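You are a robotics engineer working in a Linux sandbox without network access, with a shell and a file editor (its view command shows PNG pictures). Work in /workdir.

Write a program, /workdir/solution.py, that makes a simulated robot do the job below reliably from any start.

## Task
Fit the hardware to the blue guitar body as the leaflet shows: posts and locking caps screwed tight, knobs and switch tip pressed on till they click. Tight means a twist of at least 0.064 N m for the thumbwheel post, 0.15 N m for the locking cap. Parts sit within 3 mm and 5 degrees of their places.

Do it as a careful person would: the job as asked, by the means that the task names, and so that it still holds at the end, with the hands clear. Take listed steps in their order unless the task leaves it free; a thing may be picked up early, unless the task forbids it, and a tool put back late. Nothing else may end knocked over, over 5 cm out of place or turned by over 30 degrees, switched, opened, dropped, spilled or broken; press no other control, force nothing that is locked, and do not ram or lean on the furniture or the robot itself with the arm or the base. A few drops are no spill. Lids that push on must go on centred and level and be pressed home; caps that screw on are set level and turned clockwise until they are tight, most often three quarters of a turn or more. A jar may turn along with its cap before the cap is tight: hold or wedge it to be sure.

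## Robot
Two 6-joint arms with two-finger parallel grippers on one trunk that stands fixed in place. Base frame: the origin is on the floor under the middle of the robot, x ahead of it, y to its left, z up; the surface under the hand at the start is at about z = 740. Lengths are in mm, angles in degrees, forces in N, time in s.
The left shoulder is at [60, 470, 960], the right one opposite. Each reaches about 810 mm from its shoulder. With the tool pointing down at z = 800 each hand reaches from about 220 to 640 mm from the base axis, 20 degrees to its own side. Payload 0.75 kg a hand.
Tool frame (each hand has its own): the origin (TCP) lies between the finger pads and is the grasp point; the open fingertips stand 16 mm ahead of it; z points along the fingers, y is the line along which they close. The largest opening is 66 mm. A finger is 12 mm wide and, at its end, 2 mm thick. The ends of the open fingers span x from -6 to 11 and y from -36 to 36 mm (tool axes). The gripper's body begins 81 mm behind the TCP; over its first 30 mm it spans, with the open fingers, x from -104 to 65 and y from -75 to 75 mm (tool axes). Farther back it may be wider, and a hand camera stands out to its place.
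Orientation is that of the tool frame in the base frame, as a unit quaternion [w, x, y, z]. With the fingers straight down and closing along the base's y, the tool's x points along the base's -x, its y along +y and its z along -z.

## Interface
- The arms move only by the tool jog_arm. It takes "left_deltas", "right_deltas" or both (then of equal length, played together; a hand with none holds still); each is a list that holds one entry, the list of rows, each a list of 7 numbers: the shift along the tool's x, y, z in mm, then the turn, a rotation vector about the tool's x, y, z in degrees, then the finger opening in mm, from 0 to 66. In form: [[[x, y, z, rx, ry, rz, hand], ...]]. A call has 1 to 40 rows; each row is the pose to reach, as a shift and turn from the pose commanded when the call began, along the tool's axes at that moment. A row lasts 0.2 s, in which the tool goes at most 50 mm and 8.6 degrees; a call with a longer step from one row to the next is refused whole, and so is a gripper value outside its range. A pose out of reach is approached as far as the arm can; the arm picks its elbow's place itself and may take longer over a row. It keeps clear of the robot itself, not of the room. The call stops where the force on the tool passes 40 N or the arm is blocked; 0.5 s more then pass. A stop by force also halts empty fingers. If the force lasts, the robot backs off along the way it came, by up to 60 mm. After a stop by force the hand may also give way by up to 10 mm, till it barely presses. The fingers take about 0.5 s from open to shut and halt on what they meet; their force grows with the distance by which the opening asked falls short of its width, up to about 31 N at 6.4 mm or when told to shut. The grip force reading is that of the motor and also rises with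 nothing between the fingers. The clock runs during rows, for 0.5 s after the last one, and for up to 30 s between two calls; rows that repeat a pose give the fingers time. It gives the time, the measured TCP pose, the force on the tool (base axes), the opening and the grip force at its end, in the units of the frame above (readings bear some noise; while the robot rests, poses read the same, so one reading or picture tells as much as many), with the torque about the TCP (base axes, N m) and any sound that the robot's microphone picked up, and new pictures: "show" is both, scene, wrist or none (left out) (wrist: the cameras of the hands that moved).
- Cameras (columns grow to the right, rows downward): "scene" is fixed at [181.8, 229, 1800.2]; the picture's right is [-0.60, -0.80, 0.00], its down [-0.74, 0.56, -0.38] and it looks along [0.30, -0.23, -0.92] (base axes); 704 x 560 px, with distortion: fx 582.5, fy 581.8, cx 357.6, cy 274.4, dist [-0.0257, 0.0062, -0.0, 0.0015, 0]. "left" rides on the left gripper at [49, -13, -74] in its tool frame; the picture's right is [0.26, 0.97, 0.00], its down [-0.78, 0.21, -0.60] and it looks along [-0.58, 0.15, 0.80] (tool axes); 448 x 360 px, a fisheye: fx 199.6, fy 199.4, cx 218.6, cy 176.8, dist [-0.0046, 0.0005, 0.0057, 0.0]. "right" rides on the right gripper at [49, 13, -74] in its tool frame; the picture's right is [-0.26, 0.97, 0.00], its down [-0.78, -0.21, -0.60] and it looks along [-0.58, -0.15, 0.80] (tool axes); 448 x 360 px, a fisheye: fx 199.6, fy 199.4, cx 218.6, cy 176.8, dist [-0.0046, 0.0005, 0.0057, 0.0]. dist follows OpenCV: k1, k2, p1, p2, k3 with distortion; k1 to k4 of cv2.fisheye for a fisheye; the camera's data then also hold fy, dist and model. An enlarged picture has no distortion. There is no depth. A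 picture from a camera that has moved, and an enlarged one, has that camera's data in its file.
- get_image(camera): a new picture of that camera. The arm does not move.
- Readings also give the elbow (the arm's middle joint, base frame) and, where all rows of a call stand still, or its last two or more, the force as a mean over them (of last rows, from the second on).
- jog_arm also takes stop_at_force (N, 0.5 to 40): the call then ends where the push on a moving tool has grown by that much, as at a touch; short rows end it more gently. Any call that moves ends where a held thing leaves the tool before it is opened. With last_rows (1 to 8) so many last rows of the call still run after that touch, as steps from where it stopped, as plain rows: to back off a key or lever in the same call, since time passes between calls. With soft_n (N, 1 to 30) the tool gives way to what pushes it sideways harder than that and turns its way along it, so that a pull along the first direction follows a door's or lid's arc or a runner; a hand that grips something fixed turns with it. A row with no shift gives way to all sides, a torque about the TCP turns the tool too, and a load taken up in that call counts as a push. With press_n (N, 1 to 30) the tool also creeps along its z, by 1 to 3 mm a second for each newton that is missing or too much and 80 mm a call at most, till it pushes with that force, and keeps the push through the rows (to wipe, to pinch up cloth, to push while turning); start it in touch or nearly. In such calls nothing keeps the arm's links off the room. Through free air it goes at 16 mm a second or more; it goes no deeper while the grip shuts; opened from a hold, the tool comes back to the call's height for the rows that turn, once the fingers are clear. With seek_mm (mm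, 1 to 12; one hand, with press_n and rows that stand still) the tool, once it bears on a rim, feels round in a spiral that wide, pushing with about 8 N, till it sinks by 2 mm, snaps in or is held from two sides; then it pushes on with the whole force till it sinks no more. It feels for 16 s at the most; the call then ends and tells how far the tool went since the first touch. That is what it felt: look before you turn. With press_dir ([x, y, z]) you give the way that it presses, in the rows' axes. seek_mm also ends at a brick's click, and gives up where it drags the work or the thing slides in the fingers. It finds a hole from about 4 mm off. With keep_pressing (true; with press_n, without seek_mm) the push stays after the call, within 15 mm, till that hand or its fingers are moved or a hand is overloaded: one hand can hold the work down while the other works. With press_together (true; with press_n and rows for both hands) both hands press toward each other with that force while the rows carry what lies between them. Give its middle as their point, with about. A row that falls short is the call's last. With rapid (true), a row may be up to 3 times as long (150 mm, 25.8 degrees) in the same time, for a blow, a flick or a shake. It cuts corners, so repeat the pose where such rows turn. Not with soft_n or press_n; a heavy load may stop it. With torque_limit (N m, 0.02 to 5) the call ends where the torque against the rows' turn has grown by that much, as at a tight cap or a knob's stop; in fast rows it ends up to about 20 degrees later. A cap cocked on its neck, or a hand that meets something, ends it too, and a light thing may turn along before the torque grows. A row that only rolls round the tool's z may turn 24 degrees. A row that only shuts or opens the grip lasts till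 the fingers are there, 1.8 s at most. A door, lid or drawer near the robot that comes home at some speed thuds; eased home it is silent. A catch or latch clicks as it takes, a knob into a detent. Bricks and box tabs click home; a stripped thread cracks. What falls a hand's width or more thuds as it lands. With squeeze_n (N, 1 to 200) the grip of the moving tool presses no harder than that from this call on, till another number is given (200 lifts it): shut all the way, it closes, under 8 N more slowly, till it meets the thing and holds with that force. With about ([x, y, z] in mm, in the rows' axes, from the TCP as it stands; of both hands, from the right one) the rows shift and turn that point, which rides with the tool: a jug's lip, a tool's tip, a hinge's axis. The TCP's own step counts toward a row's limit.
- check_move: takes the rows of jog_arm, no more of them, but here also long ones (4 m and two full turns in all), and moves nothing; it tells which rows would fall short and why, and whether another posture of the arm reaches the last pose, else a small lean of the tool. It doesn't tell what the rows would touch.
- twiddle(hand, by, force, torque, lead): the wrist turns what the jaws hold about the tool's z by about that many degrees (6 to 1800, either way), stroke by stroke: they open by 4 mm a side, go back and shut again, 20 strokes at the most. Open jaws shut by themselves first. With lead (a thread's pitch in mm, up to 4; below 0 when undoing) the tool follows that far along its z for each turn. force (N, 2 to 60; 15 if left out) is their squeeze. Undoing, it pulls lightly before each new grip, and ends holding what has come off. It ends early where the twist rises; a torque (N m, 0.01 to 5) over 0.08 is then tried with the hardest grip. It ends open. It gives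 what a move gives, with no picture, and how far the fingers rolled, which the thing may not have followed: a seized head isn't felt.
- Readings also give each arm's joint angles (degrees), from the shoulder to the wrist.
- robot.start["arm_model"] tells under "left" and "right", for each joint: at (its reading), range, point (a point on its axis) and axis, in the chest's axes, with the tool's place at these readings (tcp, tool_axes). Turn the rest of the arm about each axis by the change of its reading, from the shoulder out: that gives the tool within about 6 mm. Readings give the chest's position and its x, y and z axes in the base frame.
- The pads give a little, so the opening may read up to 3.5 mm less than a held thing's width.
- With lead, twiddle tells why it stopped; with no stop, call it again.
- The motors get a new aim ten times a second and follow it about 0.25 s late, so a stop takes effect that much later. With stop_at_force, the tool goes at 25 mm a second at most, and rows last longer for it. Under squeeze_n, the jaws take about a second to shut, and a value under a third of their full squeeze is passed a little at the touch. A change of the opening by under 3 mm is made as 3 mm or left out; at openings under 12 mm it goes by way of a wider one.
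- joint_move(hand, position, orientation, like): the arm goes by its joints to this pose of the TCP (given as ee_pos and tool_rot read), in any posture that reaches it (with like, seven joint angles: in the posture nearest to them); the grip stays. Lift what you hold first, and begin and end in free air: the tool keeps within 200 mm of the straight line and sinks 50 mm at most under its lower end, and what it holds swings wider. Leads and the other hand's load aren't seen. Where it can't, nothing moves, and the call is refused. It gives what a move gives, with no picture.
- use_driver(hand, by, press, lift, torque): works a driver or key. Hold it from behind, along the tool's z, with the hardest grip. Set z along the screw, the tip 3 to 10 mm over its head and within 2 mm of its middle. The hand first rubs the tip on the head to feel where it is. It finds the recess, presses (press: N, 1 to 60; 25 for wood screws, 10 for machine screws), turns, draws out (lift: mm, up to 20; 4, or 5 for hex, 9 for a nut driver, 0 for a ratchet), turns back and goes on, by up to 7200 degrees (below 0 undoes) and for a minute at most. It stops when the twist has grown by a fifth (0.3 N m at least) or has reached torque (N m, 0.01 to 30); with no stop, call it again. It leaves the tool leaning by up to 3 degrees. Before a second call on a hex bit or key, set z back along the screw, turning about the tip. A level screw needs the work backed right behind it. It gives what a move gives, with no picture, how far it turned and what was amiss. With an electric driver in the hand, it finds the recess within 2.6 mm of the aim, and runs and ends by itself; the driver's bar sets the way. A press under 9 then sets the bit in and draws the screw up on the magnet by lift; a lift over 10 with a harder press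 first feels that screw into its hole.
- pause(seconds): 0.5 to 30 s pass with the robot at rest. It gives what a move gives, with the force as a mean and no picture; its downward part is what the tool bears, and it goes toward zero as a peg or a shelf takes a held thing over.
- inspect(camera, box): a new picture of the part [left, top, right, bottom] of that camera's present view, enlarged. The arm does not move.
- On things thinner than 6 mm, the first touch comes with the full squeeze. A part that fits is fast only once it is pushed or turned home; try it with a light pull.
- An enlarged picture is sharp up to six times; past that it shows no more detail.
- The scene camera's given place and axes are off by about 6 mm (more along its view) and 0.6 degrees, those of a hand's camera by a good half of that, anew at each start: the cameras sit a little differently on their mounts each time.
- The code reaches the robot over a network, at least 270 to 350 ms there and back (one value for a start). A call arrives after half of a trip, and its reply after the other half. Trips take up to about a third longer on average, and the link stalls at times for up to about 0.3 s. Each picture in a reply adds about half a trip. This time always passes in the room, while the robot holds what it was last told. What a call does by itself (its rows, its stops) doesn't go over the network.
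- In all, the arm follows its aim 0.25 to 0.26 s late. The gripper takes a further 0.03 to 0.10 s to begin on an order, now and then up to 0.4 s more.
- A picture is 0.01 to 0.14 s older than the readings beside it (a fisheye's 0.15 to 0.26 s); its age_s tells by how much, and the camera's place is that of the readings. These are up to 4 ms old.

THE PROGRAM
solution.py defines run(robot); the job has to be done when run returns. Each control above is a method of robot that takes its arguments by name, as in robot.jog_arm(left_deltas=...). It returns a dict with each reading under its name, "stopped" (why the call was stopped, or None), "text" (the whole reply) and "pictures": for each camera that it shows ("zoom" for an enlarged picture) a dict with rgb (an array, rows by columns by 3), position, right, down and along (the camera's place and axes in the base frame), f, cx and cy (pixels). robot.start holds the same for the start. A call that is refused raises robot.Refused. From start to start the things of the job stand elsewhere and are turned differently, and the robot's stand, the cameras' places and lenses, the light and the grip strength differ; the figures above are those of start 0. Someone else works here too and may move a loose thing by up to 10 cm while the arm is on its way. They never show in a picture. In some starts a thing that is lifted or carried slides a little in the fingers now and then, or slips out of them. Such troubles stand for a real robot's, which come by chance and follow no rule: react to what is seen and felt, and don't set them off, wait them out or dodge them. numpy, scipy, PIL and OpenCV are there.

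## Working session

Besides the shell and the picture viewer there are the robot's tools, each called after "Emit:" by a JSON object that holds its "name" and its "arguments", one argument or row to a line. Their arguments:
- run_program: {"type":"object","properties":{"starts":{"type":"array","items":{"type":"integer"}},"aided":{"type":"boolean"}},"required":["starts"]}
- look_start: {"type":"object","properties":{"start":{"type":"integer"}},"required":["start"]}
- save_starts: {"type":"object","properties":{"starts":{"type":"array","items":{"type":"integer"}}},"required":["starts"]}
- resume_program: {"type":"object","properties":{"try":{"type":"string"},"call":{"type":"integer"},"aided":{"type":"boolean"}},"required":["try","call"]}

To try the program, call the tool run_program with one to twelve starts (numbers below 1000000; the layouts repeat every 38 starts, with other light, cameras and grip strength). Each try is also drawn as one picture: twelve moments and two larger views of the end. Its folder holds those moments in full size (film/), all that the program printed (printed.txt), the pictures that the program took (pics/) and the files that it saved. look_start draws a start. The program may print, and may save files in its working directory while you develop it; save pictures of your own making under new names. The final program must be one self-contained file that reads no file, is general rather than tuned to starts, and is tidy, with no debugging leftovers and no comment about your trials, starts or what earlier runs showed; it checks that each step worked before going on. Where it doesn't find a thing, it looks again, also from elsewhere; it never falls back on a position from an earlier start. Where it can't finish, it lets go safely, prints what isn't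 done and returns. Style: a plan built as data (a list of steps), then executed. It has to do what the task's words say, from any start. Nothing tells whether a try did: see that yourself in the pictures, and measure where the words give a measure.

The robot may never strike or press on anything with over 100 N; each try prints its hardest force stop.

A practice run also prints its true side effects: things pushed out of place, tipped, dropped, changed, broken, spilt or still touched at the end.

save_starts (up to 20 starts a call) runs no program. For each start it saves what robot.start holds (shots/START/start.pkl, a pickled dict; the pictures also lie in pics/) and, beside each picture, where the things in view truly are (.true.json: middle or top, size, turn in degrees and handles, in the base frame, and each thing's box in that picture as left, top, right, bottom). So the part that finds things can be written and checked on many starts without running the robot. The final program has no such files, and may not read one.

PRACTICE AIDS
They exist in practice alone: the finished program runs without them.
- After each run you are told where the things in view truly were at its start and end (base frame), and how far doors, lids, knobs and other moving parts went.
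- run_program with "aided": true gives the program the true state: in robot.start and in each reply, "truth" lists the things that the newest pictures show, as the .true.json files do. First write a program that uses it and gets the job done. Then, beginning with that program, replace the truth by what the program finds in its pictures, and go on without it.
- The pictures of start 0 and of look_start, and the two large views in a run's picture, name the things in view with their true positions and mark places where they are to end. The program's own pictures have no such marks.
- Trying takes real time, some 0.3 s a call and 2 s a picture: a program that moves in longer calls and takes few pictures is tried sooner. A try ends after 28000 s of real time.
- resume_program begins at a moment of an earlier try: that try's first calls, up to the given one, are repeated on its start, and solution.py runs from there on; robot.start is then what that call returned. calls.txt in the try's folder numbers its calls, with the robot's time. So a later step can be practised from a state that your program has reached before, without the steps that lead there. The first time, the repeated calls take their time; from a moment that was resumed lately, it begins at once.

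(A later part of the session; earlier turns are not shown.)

```bash
cd /workdir && cat s/j_look.py
```

```text
# ------------------------------------------------------------------- looking

SIGHT = unit((-0.15, 0, 1))        # a line of sight that passes the fingers, in the tool's frame
STANCES = np.array([pointing(heading, lean) for heading in range(0, 360, 15) for lean in range(-42, 60, 10)])
CALIBRATION_POSES = [(60, 150, 0, 0), (70, 95, 80, 10), (20, 110, 150, -25), (90, 135, -75, 15), (30, 95, -140, -30),
                     (150, 110, 0, 35), (120, 185, 0, -20), (10, 85, 20, 40)]     # back, up, heading, lean
SURVEY_POINTS = [(x, y) for y in (335, -345) for x in (-115, 25, 165)]
INNER_POINTS = [(0, 110), (0, -100), (-150, 0), (170, 0), (-130, 170), (170, 170), (-130, -180), (170, -180)]
OUTER_POINTS = [(x, side * y) for side in (1, -1) for x, y in ((280, 230), (280, 410), (90, 490), (-100, 490))]
HUNTING_GROUNDS = SURVEY_POINTS + INNER_POINTS + OUTER_POINTS


class Lookout:
    """Moves the hands about the bench and looks at it."""

    def __init__(self, robot):
        self.bench, self.hands = Bench(), [Hand(robot, side) for side in SIDES]
        self.bench.platform = 190 + self.hands[0].model.shoulder[0, 3] - 60
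        self.out, self.looks = list(self.hands), []

    def idle(self):
        return [hand for hand in self.hands if hand not in self.out]

    def park(self, hand):
        self.out.remove(hand)
        self.carry(hand, hand.model.shoulder @ Hand.HOME)

    def travel(self, hand, tool, **options):
        """Take a hand to a pose. The other hand withdraws first."""
        for other in [other for other in self.out if other is not hand]:
            self.park(other)
        self.out = [hand]
        self.carry(hand, tool, **options)

    def carry(self, hand, tool, **options):
        """Move a hand over the bench; after a stop, higher and more slowly."""
        for speed, margin in ((1, 12), (0.5, 30), (0.3, 60)):
            if hand.move(*self.way(hand, tool, max(hand.width, options.get('opening', 0)), margin), speed=speed, **options):
                return
        raise Trouble(f'the {hand.side} arm is held up on its way')

    def way(self, hand, tool, opening, margin):
        """Joint waypoints on the lowest level at which the gripper and its load pass over everything."""
        obstacles, start, goal = self.bench.obstacles(), hand.tool, hand.within_reach(tool)
        load = apply(hand.hold.seat, hand.hold.kind.shape.points[::12]) if hand.hold else np.zeros((0, 3))
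        for level in np.r_[-100, np.arange(-20, 260, 20)]:
            ends = [hand.within_reach(raised(end, max(level - end[2, 3], 0))) for end in (start, tool)]
            between = np.linspace(*ends, int(abs(ends[1] - ends[0]).max() / 1.5) + 2) + hand.model.bend(goal)
            tools = hand.model.shoulder @ np.array([forward(joints) for joints in between])
            away = np.min([norm(tools[:, :2, 3] - end[:2, 3], axis=1) + 60 * norm(tools[:, :3, :2] - end[:3, :2], axis=(1, 2))
                           for end in (start, tool)], axis=0) > 6
            if (obstacles.headroom(tools[away], opening, load) > margin).all():
                break
        return [joints for joints, end in zip(ends, (start, tool)) if level > end[2, 3]] + [goal]

    def prepare(self):
        """Calibrate both hands, find the leaflet and take stock of the parts."""
        left, right = self.hands
        views = self.calibrate(right)
        left.model.errors[left.model.SHIFT] = right.model.errors[right.model.SHIFT]
        views += self.calibrate(left)
        self.bench.platform = 130 + left.model.shoulder[0, 3]
        leaflet, score = find_leaflet(views)
        if score > 0.6:
            self.bench.leaflet, self.bench.leaflet_width = leaflet, 1
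        for point in SURVEY_POINTS:
            self.survey(point)

    def calibrate(self, hand):
        """Learn where the hand truly is from pictures of the body and of its own fingers."""
        model, views = hand.model, []
        for back, height, heading, lean in CALIBRATION_POSES:
            outward = unit(-model.shoulder[:3, 3] * [1, 1, 0])
            tool = pose(Z * height - outward * back, pointing(bearing(outward) - heading * SIDES[hand.side], lean))
            joints = hand.within_reach(tool)
            if (joints < JOINT_RANGE[0]).any() or (joints > JOINT_RANGE[1]).any():
                continue
            self.travel(hand, tool, show='wrist', opening=66)
            view, place = hand.view_of(hand.reply['pictures'][hand.side], []), np.eye(4)
            if len(views) < 3:
                view.use(blueness(view.rgb) * 100)
                place = fit([view], BODY, find_body(view)[0], [30, 30, 10, 5, 5, 5], 30).pose
                view.use(view.rgb)
            found = fit([view], BODY, place, [30, 30, 10, 5, 5, 5], 8)
            if found.score > 0.45 and found.seen > 25:
                model.note(view.joints, inverse(view.camera) @ found.pose, model.weigh(found, view.eye, model.PLAY))
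                model.solve()
                views.append(view)
        if len(views) < 5:
            raise Trouble(f'the {hand.side} camera does not find the guitar body')
        self.find_fingers(hand)
        for view in views:
            view.camera, view.screens = model.camera(view.joints), [(gripper_shape(66), model.tool(view.joints), 3)]
        hand.tint = tint_of(views)
        for view in views:
            view.tint = hand.tint
        return views

    def find_fingers(self, hand):
        hand.grip(24)
        view = hand.zoom(apply(hand.tool, ball(PINCH - 8 * Z, 24)), detail=10)
        view.camera, view.screens = hand.model.mount, []
        spread = np.diag([0.1, 0.1, 0.6, 0.15, 0.15, 0.4]) ** 2
        spread[:3, :3] += hand.model.covariance[hand.model.MOUNT, hand.model.MOUNT][:3, :3]
        found = fit([view], fingertips(hand.width), np.eye(4), 4 * spread, 20)
        if found.score > 0.4:
            play = np.r_[0.1, 0.1, 0.6, 0.3, 0.3, 0.5]
            hand.model.note(None, inverse(view.camera) @ found.pose, hand.model.weigh(found, view.eye, play))
            hand.model.solve()

    def look_at(self, point, distance, slant):
        """Bring a hand to where it sees a point, from another direction than in earlier looks."""
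        obstacles, choices, sights = self.bench.obstacles(), [], STANCES @ SIGHT
        stale = sum(4 * ramp(norm(sights - sight, axis=1), 0.7, 0.2) for at, sight in self.looks if norm(at - point) < 60)
        for hand, further in itertools.product(self.hands, (1, 1.3, 1.7)):
            tools, eyes = np.tile(np.eye(4), (len(STANCES), 1, 1)), point - distance * further * sights
            tools[:, :3, :3], tools[:, :3, 3] = STANCES, eyes - STANCES @ hand.model.mount[:3, 3]
            joints, costs = hand.model.strain(tools)
            costs += (abs(np.degrees(np.arccos(-sights[:, 2])) - slant) / 20 + 4 * (further - 1) + 2 * (hand not in self.out)
                      + np.nan_to_num(abs(joints - hand.joints)).max(axis=1) / 60 + 5 * ~obstacles.in_sight(eyes, point))
            costs = np.where(obstacles.headroom(tools, 66) > 12, costs + stale, np.inf)
            choices.append((costs.min(), len(choices), hand, tools[costs.argmin()]))
        cost, _, hand, tool = min(choices)
        if np.isinf(cost):
            raise Trouble('no camera can get near')
        self.travel(hand, tool, opening=66)
        self.looks.append((point, tool[:3, :3] @ SIGHT))
        return hand

    def picture(self, hand, point, radius):
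        """A classified view of a point's surroundings from where the hand is."""
        view = hand.zoom(ball(point, radius), [(LEAFLET_SHAPE, self.bench.leaflet, 8)])
        classify(view, self.bench.solids())
        return view

    def survey(self, point):
        """Look over the surroundings of a point, and take note of the parts that were not known."""
        point = np.array([*point[:2], GROUND.at(point)], float)
        hand = self.look_at(point, 250, 22)
        wide = self.picture(hand, point, 135)
        tried = [middle_of(part) for part in self.bench.loose if part.kind.radius < 30]
        hide(wide, self.bench.solids(), 4)
        self.bench.note(find_parts([wide], large=True))
        while spots := [spot for pixel, size, _, whole in patches(wide) for spot in [wide.on_level(pixel, MAT + 5)]
                        if (whole or size < 30) and size < 60 and all(norm(spot - other) > 12 for other in tried)
                        and angle_between(wide.eye - spot, Z) < 50]:
            tried.append(spots[0])
            self.bench.note(find_parts([self.picture(hand, spots[0], 40), wide], large=False))

    def look_again(self, hand, part):
        """Bring what is known of a loose part up to date. Gives it as it lies now, and the view.

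        The better it was seen before, the better another pose has to match to take its place.
        """
        self.bench.forget(part)
        view = self.picture(hand, middle_of(part), part.kind.radius + 18)
        same = refine(part.kind, part.pose, [view])
        other = max((search(kind, [view], view.project(middle_of(part)), 10) for kind in KINDS
                     if 0.5 < kind.radius / part.kind.radius < 2), key=lambda found: found.score)
        best = other if other.score > max(same.score, (same.score + part.score) / 2) + 0.06 else same
        seen = max(same.score, other.score) > 0.42
        self.bench.note([best] * int(seen))
        if not seen or best.kind is not part.kind:
            raise Trouble('it is not where it was')
        return best, view

    def hunt(self, kind, points):
        """Look around one point after another until one more part of a kind is known. Gives that part."""
        known = len(self.bench.of_kind(kind))
        for point in points:
            with contextlib.suppress(Trouble):
                self.survey(point)
            if len(self.bench.of_kind(kind)) > known:
                return self.bench.of_kind(kind)[-1]
        return None
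```

```bash
cd /workdir && cat s/k_work.py
```

```text
# ------------------------------------------------------------------- holding

FULL_SQUEEZE = 200
SLIDES = [np.eye(6)[axis] * amount for axis, size in ((0, 3.5), (2, 3.5), (4, 15)) for amount in (size, -size)]


class Hold:
    """A part in a hand's fingers. Its seat is its pose in the tool's frame."""

    def __init__(self, hand, kind, seat):
        self.hand, self.kind, self.seat, self.width = hand, kind, seat, hand.width

    @property
    def pose(self):
        return self.hand.tool @ self.seat

    @property
    def height(self):
        return self.pose[2, 3]

    @property
    def screen(self):
        return self.kind.screen, self.pose, 1

    @property
    def grasp(self):
        return Grasps(inverse(self.seat)[None], np.array([self.width + 1]), np.zeros(1))

    def tool_for(self, place):
        return place @ inverse(self.seat)

    def turned_from(self, seat):
        return norm(change_to(self.seat, seat)[3:])

    def view(self):
        return self.hand.zoom(ball(apply(self.pose, self.kind.middle), self.kind.radius + 8), detail=8)

    def measure(self):
        """Take the seat from a picture. The part may have slid, or be the other way up than it seemed."""
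        view, kind = self.view(), self.kind
        pivot, place = view.tool @ pose(PINCH), view.tool @ self.seat
        starts = [place] + [pivot @ moved(np.eye(4), slide) @ inverse(pivot) @ place for slide in SLIDES]
        if kind.round:
            starts.append(moved_about(place, apply(place, Z * np.mean(kind.grips[0][3:5])), np.r_[0, 0, 0, 180 * place[:3, 1]]))
        same, *others = [fit([view], kind.shape, start, spread_about(pivot, start, [1.5, 0.2, 1, 2, 4, 2]),
                             2.5 * scale_at(view, place[:3, 3])) for start in starts]
        other = max(others, key=lambda found: found.score)
        self.seat = inverse(view.tool) @ (other if other.score > same.score + 0.07 else same).pose

    def measure_on(self, level):
        """Take the seat from a picture while the underside rests on a level, which settles the part's distance."""
        view = self.view()
        place = slid(self.pose, view, level - self.height)
        found = fit([view], self.kind.shape, place, [1, 1, 0.1, 1.5, 1.5, 1.5], 1.5 * scale_at(view, place[:3, 3]))
        if found.score < 0.45:
            self.measure()
        else:
            self.seat = inverse(view.tool) @ found.pose

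    def facing(self, place, obstacles):
        """Of the poses in which the part lies as in this one, the easiest for the hand; None if there is none."""
        station = Station(self.kind, place, [self.hand], self.grasp, watched=True, slack=15).check(obstacles)
        return station.best_place() if np.isfinite(station.costs.min()) else None

    def land(self, place, height, overshoot, within):
        """Bring the part down on a place from a height, by the shoulder alone."""
        hand, point, level = self.hand, self.seat[:3, 3], place[2, 3]
        hand.settle(self.tool_for(pose(-height * hand.dip(point)) @ place), point, within)
        hand.sink(self.height - level + overshoot, point)
        if self.height > level + 0.5:
            hand.sink(self.height - level + overshoot + 1, point)

    def lower(self, level):
        """Lower the part straight to a level, or until something stops it."""
        hand, before = self.hand, np.inf
        entry = raised(hand.tool, -self.height)
        while level + 0.5 < self.height < before - 1:
            before = self.height
            hand.move(*hand.line_to(raised(entry, max(level - 2, before - 7))), speed=0.3, free=False)

    def let_go(self, rise):
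        hand, tool = self.hand, self.hand.tool
        hand.hold = None
        hand.move(*hand.line_to(lifted(tool, rise)), speed=0.6, grip=self.width + 1 + 2 * GAP)


def lifted(tool, rise):
    """A tool pose drawn up so that the open fingers slide past what is between them."""
    return pose(unit(Z - tool[2, 1] * tool[:3, 1]) * rise) @ tool


# ------------------------------------------------------------------- fitting

ATTEMPTS, HOPS = 16, 16
ASIDE = unit((-0.89, 0, -0.45))        # across the camera's line of sight to the fingertips, in the tool's frame


class Fitter(Lookout):
    """Takes parts from the bench to their places."""

    origin = spot = np.zeros(3)          # where the part in work set out from, and where it last was

    def carry_out(self, step):
        """Fit a part, with as many set-downs and new tries as that takes."""
        part, failures, self.looks = None, 0, []
        for _ in range(ATTEMPTS):
            part = part or self.choose(step, failures)
            self.origin = self.spot = middle_of(part)
            try:
                if step.bears(part, step.seat):
                    if step.fasten(self, part, step):
                        self.bench.mate(None)
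                        self.bench.fitted.append(Found(step.kind, step.place(step.home), 1))
                        return
                    part = self.examine(step)
                part = self.advance(part, step)
            except Trouble as trouble:
                print(f'{step.name}: {trouble}; looking again')
                self.empty_hands()
                part, failures = self.track_down(step), failures + 1
        raise Trouble(f'{ATTEMPTS} attempts were not enough')

    def empty_hands(self):
        """Put down whatever is still held, right where it is."""
        for hold in [hand.hold for hand in self.hands if hand.hold]:
            with contextlib.suppress(Trouble):
                hold.lower(TABLE - 30)
            hold.let_go(28)

    def choose(self, step, failures):
        """The nearest and best seen loose part for a step, or after failures each of the others in turn."""
        if not self.bench.of_kind(step.kind):
            self.hunt(step.kind, sorted(HUNTING_GROUNDS, key=lambda point: norm(point - self.spot[:2])) * 2)
        parts = sorted(self.bench.of_kind(step.kind), key=lambda part: norm(middle_of(part)[:2] - step.at) - 500 * part.score)
        if not parts:
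            raise Trouble(f'no {step.kind.name} is to be seen')
        return parts[failures % len(parts)]

    def track_down(self, step):
        """Look for a part that went astray: on its place if it was near there, and back along its way."""
        if norm(self.spot[:2] - step.at) < 30 + step.kind.radius:
            with contextlib.suppress(Trouble):
                return self.examine(step)
        self.hunt(step.kind, np.linspace(self.spot, self.origin, int(norm(self.spot - self.origin) / 120) + 2))
        return None

    def advance(self, part, step):
        """Take a part one leg of its way. Gives it as it lies afterwards."""
        kind = part.kind
        try:
            transfer = plan(part, step.place(step.seat), self.hands, self.bench.obstacles(part))
        except Trouble:
            self.bench.forget(part)
            raise
        hand, tool = transfer.hand, transfer.source @ transfer.grasp
        self.travel(hand, lifted(tool, 28), opening=max(transfer.opening, 36))
        if part.mated:
            found, tool = part, self.sight_body(hand, step, [(kind.screen, part.pose, 2)]) @ tool
        else:
            found, view = self.look_again(hand, part)
            place = nearest_alike(kind, found.pose, part.pose)
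            if angle_between(place[:3, 2], part.pose[:3, 2]) > 8 or norm(change_to(place, part.pose)[3:]) > 10:
                return found
            expected = pose(part.pose[:3, 3], place[:3, :3]) if norm(middle_of(found) - middle_of(part)) < 5 else place
            tool = fit([view], kind.shape, place, [1.2, 1.2, 0.7, 0.5, 0.5, 3], 5, expected).pose @ inverse(part.pose) @ tool
        self.bench.forget(found)
        try:
            hold = self.pick(kind, transfer, tool)
            if not transfer.final:
                return self.set_down(hold, transfer.target @ transfer.grasp)
            self.put_on(hold, step)
        except Trouble as trouble:
            self.spot = apply(hand.tool, PINCH)
            if not hand.hold:
                raise
            print(f'{step.name}: {trouble}; setting it aside')
            return self.set_aside(hand.hold)
        return self.examine(step)

    def pick(self, kind, transfer, tool):
        """Take up a part from a tool pose."""
        for hand in self.hands:
            hand.clicked = False
        hand = transfer.hand
        hand.move(*hand.line_to(lifted(tool, 14)), opening=transfer.opening)
        hand.move(*hand.line_to(tool), speed=0.4)
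        hand.settle(tool)
        hand.grip(0, squeeze_n=FULL_SQUEEZE)
        seat = pose((apply(inverse(hand.tool), apply(tool, PINCH)) - PINCH) * [1, 0, 1]) @ inverse(transfer.grasp)
        hand.hold = hold = Hold(hand, kind, seat)
        if abs(hand.width - transfer.width + 1) > 4:
            hold.let_go(25)
            raise Trouble('the fingers did not get hold of it')
        hand.move(*hand.line_to(raised(hand.tool, 25)), speed=0.6)
        hold.measure()
        return hold

    def set_down(self, hold, tool):
        """Put a held part down from about this tool pose. Gives it as it lies then."""
        hand, kind = hold.hand, hold.kind
        tool = raised(tool, rise_to_rest(kind, tool @ hold.seat))
        self.travel(hand, raised(tool, 14))
        hand.move(*hand.line_to(raised(tool, 2)), speed=0.4)
        hand.sink(hand.tool[2, 3] - tool[2, 3] + 2.5, hold.seat[:3, 3])
        place = hold.pose
        hold.let_go(28)
        return self.look_again(hand, Found(kind, place, 0))[0]

    def set_aside(self, hold):
        """Put a held part down where that is easiest with the grasp that it has."""
        obstacles = self.bench.obstacles()
        stations = [station.check(obstacles) for station in resting_stations(hold.kind, obstacles, [hold.hand], hold.grasp)]
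        stations = [station for station in stations if np.isfinite(station.costs.min())]
        if not stations:
            raise Trouble('there is no place to set it down')
        place = min(stations, key=lambda station: station.costs.min()).best_place()
        self.spot = place[:3, 3]
        return self.set_down(hold, hold.tool_for(place))

    def sight_body(self, hand, step, screens=()):
        """How the body is shifted as the hand's camera sees it, which makes up for the arm's errors."""
        view = hand.zoom(ball(step.place(0)[:3, 3], 110), [*screens, *self.bench.screens()])
        found = fit([view], LANDMARKS, np.eye(4), spread_about(pose(view.eye), np.eye(4), [1, 1, 1, 0.2, 0.2, 0.2]), 7)
        return found.pose if found.score > 0.4 else np.eye(4)

    def sight_mate(self, hand, step, shift, screens):
        """The shift, as the thing that a step's part goes on bears it out."""
        shape, nominal, single = step.mate
        view = hand.zoom(apply(nominal, shape.points * 1.3), [*screens, *self.bench.screens(single)], detail=6)
        found = fit([view], shape, shift @ nominal, [0.5, 0.5, 0.15, 0.1, 0.1, 0.5], 1.2 * scale_at(view, nominal[:3, 3]))
        return found.pose @ inverse(nominal) if found.seen > 12 and found.score > 0.3 else shift

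    def put_on(self, hold, step):
        """Take a held part to its place, put it on and let go."""
        hand = hold.hand
        for _ in range(2):
            place = hold.facing(step.place(step.seat), self.bench.obstacles())
            if place is None:
                raise Trouble('it cannot be put on as it is held')
            mouth, before = raised(place, step.mouth - step.seat), hold.seat
            self.travel(hand, self.hover(step, hold.tool_for(mouth)))
            hold.measure()
            if hold.turned_from(before) < 8:
                break
        else:
            raise Trouble('it keeps turning in the fingers')
        shift = self.sight_mate(hand, step, self.sight_body(hand, step, [hold.screen]), [hold.screen])
        self.insert(hold, step, mouth, shift)
        self.spot = hold.pose[:3, 3]
        hold.let_go(14)
        self.bench.mate(Found(step.kind, step.place(step.seat), 1, True))

    def hover(self, step, tool):
        """A pose above and beside a tool pose at the mouth, from which the camera sees past the part."""
        aside, height = tool[:3, :3] @ ASIDE, max(14, 30 - step.mouth)
        return pose(Z * height + aside * [1, 1, 0] * max(min(step.kind.radius, 26) + 4 - height * aside[2], 0)) @ tool

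    def insert(self, hold, step, mouth, shift):
        """Lower a part onto its mate. Each landing on the rim rules out a patch of where the opening may be.

        A small part first touches the rim on purpose, which tells how far it is from the camera.
        """
        hand, level, seat = hold.hand, (shift @ mouth)[2, 3], hold.seat
        offsets = np.mgrid[-2:2:41j, -2:2:41j, 0:1].reshape(3, -1).T
        odds = np.exp(-0.5 * (norm(offsets, axis=1) / 0.45) ** 2)
        first = hold.tool_for(shift @ mouth @ pose(Y * step.rim))
        hand.move(*hand.line_to(raised(first, 14))[:-1], hand.within_reach(raised(first, 4)), speed=0.4)
        if step.rim:
            hold.land(shift @ mouth @ pose(Y * step.rim), 4, 6.5, (0.6, 1.5, 3))
            hold.measure_on(level if hold.height > level - 4.5 else hold.height)
            shift = self.sight_mate(hand, step, shift, [hold.screen])
        for _ in range(HOPS):
            if hold.height < level - 1:
                hand.move(*hand.line_to(raised(hand.tool, level - hold.height + 2)), speed=0.3, free=False)
            if hold.turned_from(seat) > 15:
                break
            best = offsets[cv2.GaussianBlur(odds.reshape(41, 41), (0, 0), 10 * step.play).argmax()]
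            hold.land(pose(best) @ shift @ mouth, 2.5, 4.5, (step.play, 1.2, min(60 * step.play / step.kind.radius, 1.5)))
            if hold.height < level - 0.6 and self.sinks_in(hold, step, shift @ mouth):
                return
            hold.measure_on(level if hold.height > level - (0.3 if step.rim else 2) else hold.height)
            shift = self.sight_mate(hand, step, shift, [hold.screen])
            tried = (hold.pose - shift @ mouth)[:3, 3] * [1, 1, 0]
            odds *= 1 - 0.85 * ramp(abs(offsets - tried).max(axis=1), step.play + 0.2, step.play - 0.1)
        hand.move(*hand.line_to(raised(hand.tool, level - hold.height + 15)), speed=0.5)
        raise Trouble('it does not go in')

    def sinks_in(self, hold, step, mouth):
        """Take a part on down from the mouth. Tells whether it went in."""
        depth = step.mouth - step.seat
        if step.snug:
            hold.hand.bear_down((6, 10, 14, 18, 22), hold.seat[:3, 3], depth + 2)
        else:
            hold.lower(mouth[2, 3] - depth)
        way = (hold.pose - mouth)[:3, 3]
        return hold.hand.clicked or (-way[2] > (2 if step.snug else 0.6 * depth)
                                     and norm(way[:2]) < np.clip(0.45 * step.kind.radius, 3.5, 7))

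    def sight_place(self, step):
        """A slanting view of a step's place, its camera set right by the body's landmarks."""
        kind, place = step.kind, step.place(step.seat)
        hand = self.look_at(apply(place, kind.middle), 125 + kind.radius / 2, 48)
        shift = self.sight_body(hand, step, [(kind.screen, place, 3)])
        view = hand.zoom(ball(apply(shift @ place, kind.middle), kind.radius + 14),
                         [(BODY_BLOCK, np.eye(4), 0), *self.bench.screens()], detail=6)
        view.camera = inverse(shift) @ view.camera
        return view

    def examine(self, step):
        """See how a part sits on its place, from up to three sides if it does not sit well. Gives the part."""
        kind, views = step.kind, []
        levels = np.linspace(step.home, step.mouth, int(step.mouth - step.home) // 3 + 2)
        starts = [step.place(level) for level in levels]
        slants = [moved(step.place((step.seat + step.mouth) / 2), np.r_[0, 0, 0, side * axis * 10])
                  for axis in (X, Y) for side in (1, -1)]
        while len(views) < 3:
            views.append(self.sight_place(step))
            reach = 2 * scale_at(views[0], starts[0][:3, 3])
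            fits = [fit(views, kind.shape, start, [0.4, 0.4, 1.5, 1.5, 1.5, 1], reach) for start in starts]
            if len(views) == 3:
                fits += [fit(views, kind.shape, start, [2, 2, 2, 6, 6, 3], 2 * reach) for start in starts[-1:] + slants]
            best = max(fits, key=lambda found: found.score - 0.005 * abs(found.pose[2, 3] - step.seat))
            part = Found(kind, best.pose, best.score, True)
            if part.score > 0.45 and step.bears(part, step.seat):
                break
        if self.bench.mate(part if part.score > 0.4 else None) is None:
            raise Trouble('it is not on its place')
        return part

    # The ways to fasten a part that sits on its mate. Each tells whether it is fast.

    def lay(self, part, step):
        return True

    def press(self, part, step):
        """Press a part on with the shut fingertips until it clicks."""
        for aside in (0 * X, 0 * X, X, -X):
            if any(hand.clicked for hand in self.hands):
                break
            part = self.examine(step) if aside.any() else part
            top = apply(part.pose, 2 * step.kind.middle)
            hand, tool = best_press(top, self.hands, self.bench.obstacles(part), self.idle())
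            tip = apply(inverse(tool), top)
            self.travel(hand, raised(tool, 14), opening=45)
            touch = self.sight_body(hand, step, [(step.kind.screen, part.pose, 2)]) @ tool @ pose(2 * aside)
            hand.move(*hand.line_to(pose(-3 * hand.dip(tip)) @ touch), speed=0.4, grip=0, squeeze_n=FULL_SQUEEZE)
            hand.settle(pose(-3 * hand.dip(tip)) @ touch, tip, (0.6, 1.5, 5))
            hand.sink(8, tip)
            hand.bear_down((13, 18, 23, 28), tip, part.pose[2, 3] - step.home + 4)
            hand.move(*hand.line_to(raised(hand.tool, 14)), speed=0.6)
        return any(hand.clicked for hand in self.hands)

    def screw(self, part, step):
        """Screw a part home and tight. If that fails, undo it so that it can be set anew."""
        for _ in range(2):
            self.twist(part, step, 1.6 * THREAD)
            part = self.examine(step)
            if step.bears(part, step.home):
                return True
        self.twist(part, step, -1.2 * THREAD)
        return False

    def twist(self, part, step, most):
        """Turn a part in strokes until its twist stops the wrist, at the most so far.

        The twist is heeded at first, lest the part be cocked, and again once the fingers have slipped on it a while.
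        """
        hand, tools = best_stroke(step.kind, step.place(step.home), self.hands, self.bench.obstacles(part))
        tools, opening, turned, stops = tools if most > 0 else tools[::-1], step.kind.grips[0][1] + 2 * GAP, 0, 0
        self.travel(hand, raised(tools[0], 16), opening=45)
        tools = self.sight_body(hand, step, [(step.kind.screen, part.pose, 2)]) @ tools
        hand.move(*hand.line_to(lifted(tools[0], 12)), opening=opening)
        hand.move(*hand.line_to(tools[0]), speed=0.4)
        while turned < abs(most) and stops < (2 if turned > THREAD else 5):
            limit = {} if most < 0 or 300 < turned < 1.15 * THREAD else {'torque_limit': 0.09}
            angle, stopped = self.stroke(hand, tools, opening, squeeze_n=step.squeeze, **limit)
            turned, stops = turned + max(angle, 5), stops + 1 if stopped and angle < 60 else 0
        hand.move(*hand.line_to(lifted(hand.tool, 14)), speed=0.6)

    def stroke(self, hand, tools, opening, **options):
        """Grip, turn along the tool poses, let go and come back. Gives the angle, and whether it was cut short."""
        hand.settle(tools[0], within=(1.3, 1.2, 4))
        start = hand.tool
        stopped = not hand.move(*map(hand.within_reach, tools[1:]), free=False, grip=0, **options)
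        angle, width = norm(change_to(hand.tool, start)[3:]), hand.width
        back = [raised(tool, 3) for tool in tools[min(int(angle / 5), len(tools) - 2):0:-1]] + [tools[0]]
        hand.move(*map(hand.within_reach, back), grip=opening)
        if abs(width + 2 * GAP + 1 - opening) > 4:
            raise Trouble('the fingers did not get hold of it')
        return angle, stopped


# ------------------------------------------------------------------- the plan

THREAD = 1450           # about how far the posts and caps turn until they are home


class Step(namedtuple('Step', 'kind at mouth seat home play rim mate fasten squeeze snug', defaults=[FULL_SQUEEZE, False])):
    """A part and its place.

    mouth, seat, home: the heights of its underside where it meets its mate, is let go, and is fastened.
    play: how far off it may be and still go in. rim: how far off it lands squarely on the rim.
    mate: what it goes on. squeeze: the grip for turning it. snug: whether it has to be pushed on while held.
    """

    @property
    def name(self):
        return f'{self.kind.name} at ({self.at[0]:g}, {self.at[1]:g})'

    def place(self, level):
        return pose((*self.at, level))

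    def bears(self, part, level):
        """Whether a part sits squarely on this place, at the level or below."""
        slack = self.mouth - self.seat if self.snug else 2.4
        return (part.mated and part.pose[2, 3] < level + slack and norm(part.pose[:2, 3] - self.at) < 2.5
                and angle_between(part.pose[:3, 2], Z) < (4 if self.kind.radius > 30 else 6))


def on(shape, at, level=0, pair=False):
    """A mate: its shape, its pose, and the shape of which it may be a pair."""
    return joined((shape, 0, [(43, 0), (-43, 0)])) if pair else shape, pose((*at, level)), shape


PLAN = [
    Step(BLACK_PICKUP, CAVITIES[0], 0, -16, -16, 0.4, 0, on(CAVITY, CAVITIES[0]), Fitter.lay),
    Step(CREAM_PICKUP, CAVITIES[1], 0, -16, -16, 0.4, 0, on(CAVITY, CAVITIES[1]), Fitter.lay),
    Step(RING, CAVITIES[0], 10, 0, 0, 0.4, 0, on(BLACK_PICKUP.shape, CAVITIES[0], -16), Fitter.lay),
    Step(RING, CAVITIES[1], 10, 0, 0, 0.4, 0, on(CREAM_PICKUP.shape, CAVITIES[1], -16), Fitter.lay),
    *[Step(POST, at, 0.15, -6.2, -9.7, 0.5, 5, on(BUSHING, at), Fitter.screw, squeeze=20) for at in BUSHINGS],
    Step(BRIDGE, (0, 44), 17.3, 6.2, 6.2, 0.5, 0, on(POST.shape, (0, 44), -9.7, pair=True), Fitter.lay),
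    *[Step(SADDLE, (x, 44), 18, 14, 14, 0.3, 5.5, on(BRIDGE.shape, (0, 44), 6.2), Fitter.lay) for x in POCKETS[::-1]],
    Step(TAILPIECE, (0, 92), 22.6, 2, 2, 0.4, 0, on(STUD, (0, 92), pair=True), Fitter.lay),
    *[Step(CAP, at, 22.6, 19.3, 14.8, 0.5, 6.5, on(STUD, at), Fitter.screw) for at in STUDS],
    *[Step(KNOB, at, 15.4, 4.7, 2.3, 0.6, 0, on(POT, at), Fitter.press) for at in POTS],
    Step(TIP, SWITCH, 15, 4.8, 4.8, 0.6, 3, on(LEVER, SWITCH), Fitter.press, snug=True),
]


def run(robot):
    fitter, remaining = Fitter(robot), list(PLAN)
    try:
        fitter.prepare()
        while remaining:
            fitter.carry_out(remaining[0])
            remaining.pop(0)
    except Trouble as trouble:
        print(f'Stopped: {trouble}. Not done: ' + ', '.join(step.name for step in remaining))
    with contextlib.suppress(Trouble):
        fitter.empty_hands()
        for hand in list(fitter.out):
            fitter.park(hand)
```

```bash
cd /workdir && cat exp/rec.py exp/x5.py build.py lint.py ed.py lg.py
```

```text
import pickle, time, os, sys, traceback
np.set_printoptions(precision=2, suppress=True, linewidth=200)
class Rec:
    n = 0; t = 0.0; truth = None
    def __init__(s, robot, first=0):
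        s.robot = robot; s.start = robot.start; s.Refused = robot.Refused; Rec.n = first
        s.f = open('log.pkl', 'wb') if type(robot).__name__ != 'Replay' else None
        s.keep('start', {}, robot.start)
    def keep(s, name, k, r):
        Rec.t = r.get('time', Rec.t); Rec.truth = r.get('truth', Rec.truth)
        if s.f:
            r = dict(r); r['pictures'] = {c: {**p, 'rgb': None} for c, p in r.get('pictures', {}).items()}
            pickle.dump((Rec.n, name, k, r), s.f); s.f.flush()
    def __getattr__(s, name):
        def call(**k):
            r = getattr(s.robot, name)(**k); Rec.n += 1; s.keep(name, k, r)
            if r.get('stopped'): say('STOPPED', r['stopped'])
            for line in r.get('text', '').splitlines():
                if 'sound' in line or 'heard' in line or 'click' in line: say('SOUND', line)
            return r
        return call
def say(*a):
    with open('dev.txt', 'a') as f: print('[%d %.0f]' % (Rec.n, Rec.t), *a, file=f)
def which(robot):
    for s in range(20):
        st = pickle.load(open(f'/workdir/shots/{s}/start.pkl', 'rb'))
        if np.allclose(st['pictures']['scene']['position'], robot.start['pictures']['scene']['position'], atol=.5): return s
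class _P(pickle.Pickler):
    def persistent_id(s, o):
        if isinstance(o, Rec): return 'robot'
        if isinstance(o, (type, Kind, Shape)):
            for k, v in globals().items():
                if v is o: return k
def checkpoint(fitter, tag):
    with open(f'state_{Rec.n}_{tag}.pkl', 'wb') as f: _P(f).dump(fitter)
def restore(path, robot):
    class U(pickle.Unpickler):
        def persistent_load(s, k): return robot if k == 'robot' else globals()[k]
    return U(open(path, 'rb')).load()
def brief(p): return '%s %s t%.0f h%.0f sc%.2f' % (p.kind.name, middle_of(p).round(1), angle_between(p.pose[:3, 2], Z), bearing(p.pose[:3, 0 if abs(p.pose[2, 2]) > .9 else 2]), p.score)
def wrap(owner, name, after=None, before=None):
    space = owner if isinstance(owner, dict) else None
    f = space[name] if space else getattr(owner, name)
    def g(*a, **k):
        b = before(*a, **k) if before else None
        r = f(*a, **k)
        if after: after(r, b, *a, **k)
        return r
    space.__setitem__(name, g) if space else setattr(owner, name, g)
G = globals(); LAST = {'fits': []}
wrap(G, 'fit', lambda r, b, *a, **k: (LAST.update(fit=r, views=a[0]), LAST['fits'].append(r), LAST['fits'].__delitem__(slice(0, -12))))
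wrap(G, 'find_parts', lambda r, b, *a, **k: [say('  found', brief(p)) for p in r])
wrap(G, 'find_leaflet', lambda r, b, *a: say('leaflet', r[0][:2, 3], bearing(r[0][:, 0]).round(), round(r[1], 2)))
def lean(T): return '%.0f' % (angle_between(T[:3, 2], -Z) * np.sign(T[2, 0] * -1 + 1e-9))
wrap(G, 'plan', lambda r, b, p, *a: say('plan', brief(p), r.hand.side, 'final' if r.final else 'via %s' % brief(p._replace(pose=r.target)), 'lean', lean(r.source @ r.grasp), lean(r.target @ r.grasp), 'tips', apply(r.grasp, PINCH), 'open', r.opening))
wrap(G, 'best_stroke', lambda r, b, *a: say('stroke', r[0].side, 5 * len(r[1]) - 5, 'lean', lean(r[1][0]), 'tips', apply(r[1][0], PINCH)))
wrap(Lookout, 'calibrate', lambda r, b, s, h: say('calibrated', h.side, len(r), h.model.errors, 'tint %.2f' % h.tint))
wrap(Lookout, 'look_again', lambda r, b, s, h, p: say('  again', brief(r[0]), middle_of(r[0]) - middle_of(p)))
for _n in ('measure', 'measure_on'):
    wrap(Hold, _n, lambda r, b, s, *a, n=_n: say(' ', n, *np.round(a, 1), change_to(s.seat, b), 'sc %.2f' % max(f.score for f in LAST['fits']), 'y %.2f' % apply(s.seat, s.kind.middle)[1], 'w', s.hand.width), lambda s, *a: (LAST.update(fits=[]), s.seat)[1])
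wrap(Fitter, 'sight_body', lambda r, b, s, h, st, *a: say('  body', change_to(r @ st.place(0), st.place(0)), 'sc %.2f seen %.0f' % (LAST['fit'].score, LAST['fit'].seen)))
wrap(Fitter, 'sight_mate', lambda r, b, s, h, st, sh, *a: say('  mate', change_to(r @ st.place(0), sh @ st.place(0)), 'sc %.2f seen %.0f' % (LAST['fit'].score, LAST['fit'].seen)))
wrap(Fitter, 'examine', lambda r, b, s, st: say('  examine', st.name, change_to(r.pose, st.place(0)), 'sc %.2f views %d' % (r.score, len(LAST['views'])), 'BEARS' if st.bears(r, st.seat) else 'PERCHED'))
wrap(Fitter, 'sight_place', lambda r, b, s, st: say('  sighted', s.out[0].side, 'slant %.0f bearing %.0f dist %.0f' % (angle_between(r.eye - st.place(st.seat)[:3, 3], Z), bearing(r.eye - st.place(0)[:3, 3]), norm(r.eye - st.place(st.seat)[:3, 3]))))
wrap(Fitter, 'stroke', lambda r, b, s, h, *a, **k: say('  turn %.0f' % r[0], 'STOP' if r[1] else '', 'wary' if 'torque_limit' in k else ''))
wrap(Fitter, 'twist', lambda r, b, s, *a: say('  twisted'))
wrap(Fitter, 'sinks_in', lambda r, b, s, hold, st, mouth: say('  sinks', r, change_to(hold.pose, mouth)))
wrap(Hand, 'settle', lambda r, b, h, T, point=PINCH, *a, **k: say('  settle', b[0], '->', apply(h.tool, point) - apply(T, point), change_to(h.tool, T)[3:], Rec.n - b[1], 'calls'), lambda h, T, point=PINCH, *a, **k: (apply(h.tool, point) - apply(T, point), Rec.n))
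wrap(Hand, 'sink', lambda r, b, h, d, p: say('  sink %.1f' % d, b, '->', apply(h.tool, p), 'F', h.reply[h.side + '_ft_force']), lambda h, d, p: apply(h.tool, p))
wrap(Fitter, 'insert', lambda r, b, s, hold, st, mouth, sh: say('  inserted', change_to(hold.pose, sh @ mouth), 'z %.1f' % hold.height))
wrap(Hand, 'push', lambda r, b, h, F, p, q: say('  push', F[-1], h.joints - q, apply(h.tool, p), 'F', h.reply.get(h.side + '_mean force'), h.clicked))
wrap(Hold, 'lower', lambda r, b, s, level: say('  lowered %.1f' % level, s.pose[:3, 3], 'F', s.hand.reply[s.hand.side + '_ft_force']))
wrap(Lookout, 'hunt', lambda r, b, s, k, p: say('  hunted', k.name, len(s.bench.of_kind(k))))
wrap(G, 'best_press', lambda r, b, *a: say('press', r[0].side, 'lean', lean(r[1])))
def near(name): return [t[1:] for t in truths(name) if abs(t[1][1] + 50) < 190 and t[1][2] > 775]
_print = print
def print(*a, **k): _print(*a, **k); k or say('PRINT', *a)
def truths(name=None):
    return [(t['name'], t['centre'], t.get('tilt'), t.get('yaw')) for t in (Rec.truth or []) if name is None or name in t['name']]
def _name(o): return next((k for k, v in G.items() if v is o), None)
def _fit(r, b, views, shape, start, *a, **k):
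    who = sys._getframe(2).f_code.co_name
    who = who if who != 'g' else sys._getframe(3).f_code.co_name
    if who not in ('refine', 'calibrate') and not hasattr(G.get('ROBOT'), 'replay_only'):
        name = next((_name(k) + '.shape' for k in KINDS if k.shape is shape), None) or _name(shape) or next(('PLAN[%d].mate[0]' % i for i, s in enumerate(PLAN) if s.mate[0] is shape), '?')
        with open('fits.pkl', 'ab') as f: pickle.dump((Rec.n, who, name, start, a, tuple(r)), f)
wrap(G, 'fit', _fit)
def _place(v, b, s, st):
    with open('places.pkl', 'ab') as f: pickle.dump((Rec.n, next(i for i, p in enumerate(PLAN) if p.name == st.name), v.camera), f)
wrap(Fitter, 'sight_place', _place)
def _view(v, b, h, picture, screens):
    with open('seen.pkl', 'ab') as f:
        pickle.dump((Rec.n, h.side, v.camera, v.tool, v.tint, h.width, h.opening, [(next((_name(k) + '.screen' for k in KINDS if k.screen is sh), None) or _name(sh), T, m) for sh, T, m in screens], len(v.rgb)), f)
wrap(Hand, 'view_of', _view)
LIMIT = 3400
NEEDS = {2: [0], 3: [1], 6: [4, 5], **{k: [6] for k in range(7, 13)}, 14: [13], 15: [13]}
_carry, _advance, FAILED = Fitter.carry_out, Fitter.advance, set()
def carry_out(self, step):
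    k = next(i for i, p in enumerate(PLAN) if p is step); t = Rec.t
    if FAILED & set(NEEDS.get(k, [])): return FAILED.add(k)
    say('STEP', k, step.name, 'known', ''.join(sorted(p.kind.name.split()[-1][0] for p in self.bench.loose)))
    lenses = [h.lens for h in self.hands]
    for h in self.hands: h.lens.slope = h.lens.rgb = None; h.reply = {**h.reply, 'pictures': {}}
    checkpoint(self, k)
    try: _carry(self, step); say('DONE', k, '%.0f s' % (Rec.t - t))
    except Trouble as e: print('FAILED', k, e); FAILED.add(k); self.empty_hands(); self.bench.mate(None)
def advance(self, *a):
    if Rec.t > LIMIT: raise RuntimeError('late')
    return _advance(self, *a)
Fitter.carry_out, Fitter.advance, ATTEMPTS = carry_out, advance, 10
_run = run
def run(robot):
    robot = Rec(robot); t0 = time.process_time()
    try: _run(robot)
    except Exception: say(traceback.format_exc()); _print(traceback.format_exc()[-200:])
    say('END cpu', time.process_time() - t0)
import sys,glob
t=''.join(open(f).read() for f in sorted(glob.glob('/workdir/s/*.py')))
for a in sys.argv[1:]: t+='\n\n'+open(f'/workdir/exp/{a}.py').read()
open('/workdir/solution.py','w').write(t); compile(t,'solution.py','exec'); print(len(t.splitlines()),'lines')
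import symtable,builtins,ast,re,sys
src=open('/workdir/solution.py').read(); top=symtable.symtable(src,'s','exec')
defined={s.get_name() for s in top.get_symbols() if s.is_assigned() or s.is_imported() or s.is_namespace()}|set(dir(builtins))
def walk(t):
    for s in t.get_symbols():
        if s.is_global() and s.is_referenced() and s.get_name() not in defined: print('undefined',s.get_name(),'in',t.get_name())
    for c in t.get_children(): walk(c)
walk(top)
tree=ast.parse(src)
names={n.name for n in ast.walk(tree) if isinstance(n,(ast.FunctionDef,ast.ClassDef))}|{n.attr for n in ast.walk(tree) if isinstance(n,ast.Attribute) and isinstance(n.ctx,ast.Store)}|{s.get_name() for s in top.get_symbols() if s.is_assigned()}
if len(sys.argv)>1:
    for n in names:
        if len(re.findall(r'\b'+n+r'\b',src))<2: print('unused',n)
for n in ast.walk(tree):
    if isinstance(n,ast.Attribute) and isinstance(n.value,ast.Name) and n.value.id in('self','hand','hold','fitter') and n.attr not in names: print('attr?',n.value.id,n.attr,n.lineno)
def sub(f,a,b):
    f='/workdir/s/'+f+'.py'; t=open(f).read(); assert t.count(a)==1,(f,a,t.count(a)); open(f,'w').write(t.replace(a,b))
def between(f,a,b,new):
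    f='/workdir/s/'+f+'.py'; t=open(f).read(); assert t.count(a)==1,(f,a,t.count(a)); i=t.index(a); j=t.index(b,i+1) if b else len(t); open(f,'w').write(t[:i]+new+t[j:])
import sys,re
for run in sys.argv[2:]:
    print('==',run)
    for l in open(f'/workdir/runs/{run}/dev.txt'):
        if re.search(sys.argv[1],l): print(re.sub(r'\[ ','[',re.sub(r' +',' ',l.rstrip()))[:200].replace('thumbwheel ','').replace('locking ',''))
```

```bash
cd /workdir && cat mock.py off.py b5.py; ls; ls runs 2>/dev/null | head -40
```

```text
"""mock.py STATE steps : run steps against a kinematic stand-in (no vision) to catch slips in the code"""
from off import *
import traceback
class Mock:
    class Refused(Exception): pass
    def __init__(s,f): s.f=f; s.cmd={h.side:forward(h.joints) for h in f.hands}; s.w={h.side:h.width for h in f.hands}; s.t=0; s.n=0; s.want=20; s.turns=0; s.pic=pic(sorted(glob.glob('/workdir/runs/011_start0/pics/*zoom.png'))[0])
    def reply(s,stopped=None,text=''):
        r={'text':text,'stopped':stopped}; s.n+=1
        for h in s.f.hands:
            q=backward(s.cmd[h.side]); q=q-h.offset(q,0); T=forward(q); h.mockq=q
            r.update({f'{h.side}_joint angles':np.insert(q*h.fold,2,0),f'{h.side}_ee_pos':T[:3,3]+h.base,f'{h.side}_tool_rot':np.roll(Rotation.from_matrix(T[:3,:3]).as_quat(),1),f'{h.side}_grip_width':s.w[h.side]})
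        return r
    def jog_arm(s,**k):
        side='left' if 'left_deltas' in k else 'right'; rows=np.array(k[side+'_deltas'][0]); assert np.isfinite(rows).all() and len(rows)<=40; json.dumps(k)
        s.cmd[side]=s.cmd[side]@pose(rows[-1,:3],turn(rows[-1,3:6])); s.w[side]=rows[-1,6] or s.want; s.t+=len(rows)*.2+.9
        if 'torque_limit' in k: s.turns+=1
        return s.reply(None,'snap' if sys._getframe(2).f_code.co_name=='push' else '')
    def joint_move(s,hand,position,orientation):
        h=next(h for h in s.f.hands if h.side==hand); s.cmd[hand]=pose(position-h.base,Rotation.from_quat(np.roll(orientation,-1)).as_matrix()); return s.reply()
    def inspect(s,camera,box):
        h=next(h for h in s.f.hands if h.side==camera); C=pose(np.median(h.lens_shifts,axis=0))@forward(h.joints)@MOUNTS[camera]; s.t+=.6
        return {'pictures':{'zoom':{**s.pic,'position':C[:3,3]+h.base,'right':C[:3,0],'down':C[:3,1],'along':C[:3,2]}}}
def fit(views,shape,start,spread,reach,expected=None): return Fit(start,.7,np.eye(6),50)
def again(self,hand,part):
    self.bench.forget(part); v=hand.zoom(ball(middle_of(part),20)); part=Found(part.kind,part.pose if part.score else raised(part.pose,rise_to_rest(part.kind,part.pose)),.7); self.bench.note([part]); return part,v
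Lookout.look_again=again
Lookout.survey=lambda s,p: s.look_at(np.array([*p[:2],GROUND.at(p)],float),250,22)
_pick=Fitter.pick
def pick(s,kind,tr,tool): M.want=tr.width-1; return _pick(s,kind,tr,tool)
Fitter.pick=pick
_sp=Fitter.sight_place
def sp(s,st):
    v=_sp(s,st); d=v.eye-st.place(st.seat)[:3,3]; LOG.append('%s%.0f/%.0f'%(s.out[0].side[0],angle_between(d,Z),norm(d))); return v
Fitter.sight_place=sp
_bs=best_stroke
def best_stroke(*a):
    r=_bs(*a); LOG.append('stroke %s %d lean %.0f'%(r[0].side,5*len(r[1])-5,angle_between(r[1][0][:3,2],-Z))); return r
_plan=plan
def plan(*a):
    r=_plan(*a); LOG.append('[%s %s %.0f>%.0f]'%(r.hand.side[0],'F' if r.final else 'via',angle_between((r.source@r.grasp)[:3,2],-Z),angle_between((r.target@r.grasp)[:3,2],-Z))); return r
import d; d.fit,d.plan,d.best_stroke=fit,plan,best_stroke
def state(path):
    f=load(path); f.bench.loose=[Found(p.kind,p.pose,p.score) for p in f.bench.loose]; f.bench.fitted=[Found(p.kind,p.pose,1) for p in f.bench.fitted]; return f
if __name__=='__main__':
    f=state(sys.argv[1]); M=Mock(f)
    for h in f.hands: h.robot=M; h.aim=None; h.learn=lambda *a:0; h.lead[:,1]*=.1
    for k in eval(sys.argv[2]):
        LOG=[]; t=time.process_time(); t0=M.t
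        try: f.carry_out(PLAN[k])
        except Trouble as e: print('TROUBLE',e)
        print(k,PLAN[k].name,'sim %.0f cpu %.0f'%(M.t-t0,time.process_time()-t),*LOG,flush=True)
    if len(sys.argv)>3: exec(sys.argv[3])
from d import *
exec(open('/workdir/exp/rec.py').read().split('def brief')[0].replace("np.set_printoptions","(lambda **k:0)"))
def brief(p): return '%s %s t%.0f h%.0f sc%.2f' % (p.kind.name, middle_of(p).round(1), angle_between(p.pose[:3, 2], Z), bearing(p.pose[:3, 0 if abs(p.pose[2, 2]) > .9 else 2]), p.score)
def load(path):
    class U(pickle.Unpickler):
        def persistent_load(s,k): return None if k=='robot' else globals()[k]
        def find_class(s,m,n): return globals()[n.split('.')[0]] if 'run_path' in m or m in('prog','__main__') else super().find_class(m,n)
    return U(open(path,'rb')).load()
def pics_of(run):
    C=[l.split() for l in open(f'/workdir/runs/{run}/calls.txt')]
    Z_=sorted(glob.glob(f'/workdir/runs/{run}/pics/*_zoom.png'),key=lambda f:int(f.split('/')[-1].split('_')[0]))
    return dict(zip([int(c[0]) for c in C if c[3]=='inspect'],Z_))
def pic(f): return {**json.load(open(f[:-3]+'json')),'rgb':np.array(Image.open(f).convert('RGB'))}
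def stream(f):
    L=[]
    if os.path.exists(f):
        with open(f,'rb') as h:
            while True:
                try: L.append(pickle.load(h))
                except EOFError: break
    return L
class Run:
    def __init__(s,run):
        s.run=run; s.P=pics_of(run); s.S={r[0]:r for r in stream(f'/workdir/runs/{run}/seen.pkl')}; s.F=stream(f'/workdir/runs/{run}/fits.pkl')
    def view(s,n,known=None):
        _,side,cam,tool,tint,w,o,scr,*size=s.S[n]; p=pic(s.P[n]); p=shrunk(p,size[0]/len(p['rgb'])) if size else p
        v=View(p,cam,[(gripper_shape(w),tool,.5 if o<w else 2)]+[(eval(k),T,m) for k,T,m in scr if k],tint); v.tool=tool; v.n=n; v.side=side; v.run=s.run
        if known is not None: classify(v,known)
        return v
def small(im,n=300): return cv2.resize(np.clip(im,0,255).astype(np.uint8),(n,n),interpolation=cv2.INTER_AREA)
def cls(v): return v.classes*255*(.4+.6*v.free[...,None])+30*v.free[...,None]
def label(im,t): cv2.putText(im,t,(3,14),0,.42,(0,0,0),3); cv2.putText(im,t,(3,14),0,.42,(255,255,255),1); return im
def coarser(v,p,finest=float(os.environ.get('FINE',4))):
    w=View(shrunk({'rgb':v.rgb,'f':v.focal[0],'cx':v.centre[0],'cy':v.centre[1]},finest/scale_at(v,p)),v.camera,v.screens,v.tint); w.tool=v.tool; return w
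def cls(v): return np.dstack([v.classes[...,0],np.maximum(v.classes[...,1],.5*v.classes[...,3]),v.classes[...,2]])*255*(.4+.6*v.free[...,None])+30*v.free[...,None]
from off import *
CASES=[('013_start6',BLACK_PICKUP,127,133,(-30,282,-31)),('013_start6',BLACK_PICKUP,137,139,(-30,282,-31)),('013_start18',BLACK_PICKUP,119,123,(0,0,0)),('013_start18',BLACK_PICKUP,116,126,(0,0,0)),
('013_start10',CREAM_PICKUP,120,125,(-34,-62,13)),('013_start10',CREAM_PICKUP,120,108,(-20,-70,13)),('013_start4',CAP,796,799,(179,-219,-45)),('013_start4',CAP,796,609,(179,-219,-45)),('013_start18',POST,649,646,(-35,-192,-33)),('013_start18',POST,638,653,(-35,-192,-33)),
('013_start18',POST,438,451,(3,-305,-33)),('013_start8',POST,348,351,(282,-204,-42)),('013_start4',CAP,780,783,(-15,-294,-20)),('013_start4',BRIDGE,615,50,(129,-268,-38)),('013_start4',TAILPIECE,615,50,(129,-268,-38))]
ims=[]; RR={}
for run,kind,a,b,p in CASES:
    R=RR.setdefault(run,None) or Run(run); RR[run]=R; V=[R.view(a),R.view(b)]; t=time.process_time()
    for v in V: v.screens=v.screens[:1]; single_out(v,kind,[])
    G_=loose_guesses(kind,V[0],np.array(p,float),25); t1=time.process_time()
    C=[cross_checked(g,*V) for g in G_]; best=best_of(C)
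    print(run,a,b,len(kind.turns()),'%.1f %.1f'%(t1-t,time.process_time()-t1),np.round([g.score for g in G_],2),np.round([g.score for g in C],2),best and brief(best))
    if best: ims+=[small(draw(v,[(kind.shape,best.pose)],'%.2f'%best.score)) for v in V]
save('a',tile(ims,6))
all.pkl
b1.py
b2.py
b3.py
b4.py
b5.py
bl.py
bm.pkl
bm.py
bn.pkl
bn.py
build.py
cal.pkl
cal2.pkl
close.pkl
d.py
dev.py
e1.py
e2.py
ed.py
exp
g1.py
g10.py
g11.py
g12.py
g13.py
g14.py
g15.py
g16.py
g17.py
g18.py
g19.py
g2.py
g20.py
g21.py
g3.py
g4.py
g5.py
g6.py
g7.py
g8.py
g9.py
h1.py
h2.py
h3.py
h4.py
h5.py
h6.py
h7.py
h8.py
k1.py
k10.py
k2.py
k3.py
k4.py
k5.py
k6.py
k7.py
k8.py
k9.py
lg.py
lint.py
m1.py
m1.txt
m2.py
m2.txt
m3.py
m4.py
mkdata.py
mock.py
off.py
offs.pkl
outline.txt
outline0.npy
outline1.npy
outline2.npy
p1.py
pics
rp.py
runs
s
s_before10
s_before11
s_before9
sh.py
shots
sk.py
solution.py
src
st.py
start0
t1.py
t2.py
t2.txt
t3.py
tb.py
v1.py
v2.py
v3.py
v4.py
v5.py
v6.py
v7.py
views.pkl
002_start0
003_start0
004_start0
004_start1
004_start2
005_start0
005_start1
006_start0
006_start2
007_start0
007_start1
007_start10
007_start11
007_start12
007_start15
007_start18
007_start19
007_start2
007_start4
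007_start6
007_start8
008_start0
008_start14
009_start0
009_start1
009_start10
009_start11
009_start12
009_start16
009_start18
009_start2
009_start4
009_start5
009_start6
009_start7
010_start0
010_start5
010_start7
011_start0
011_start1
```

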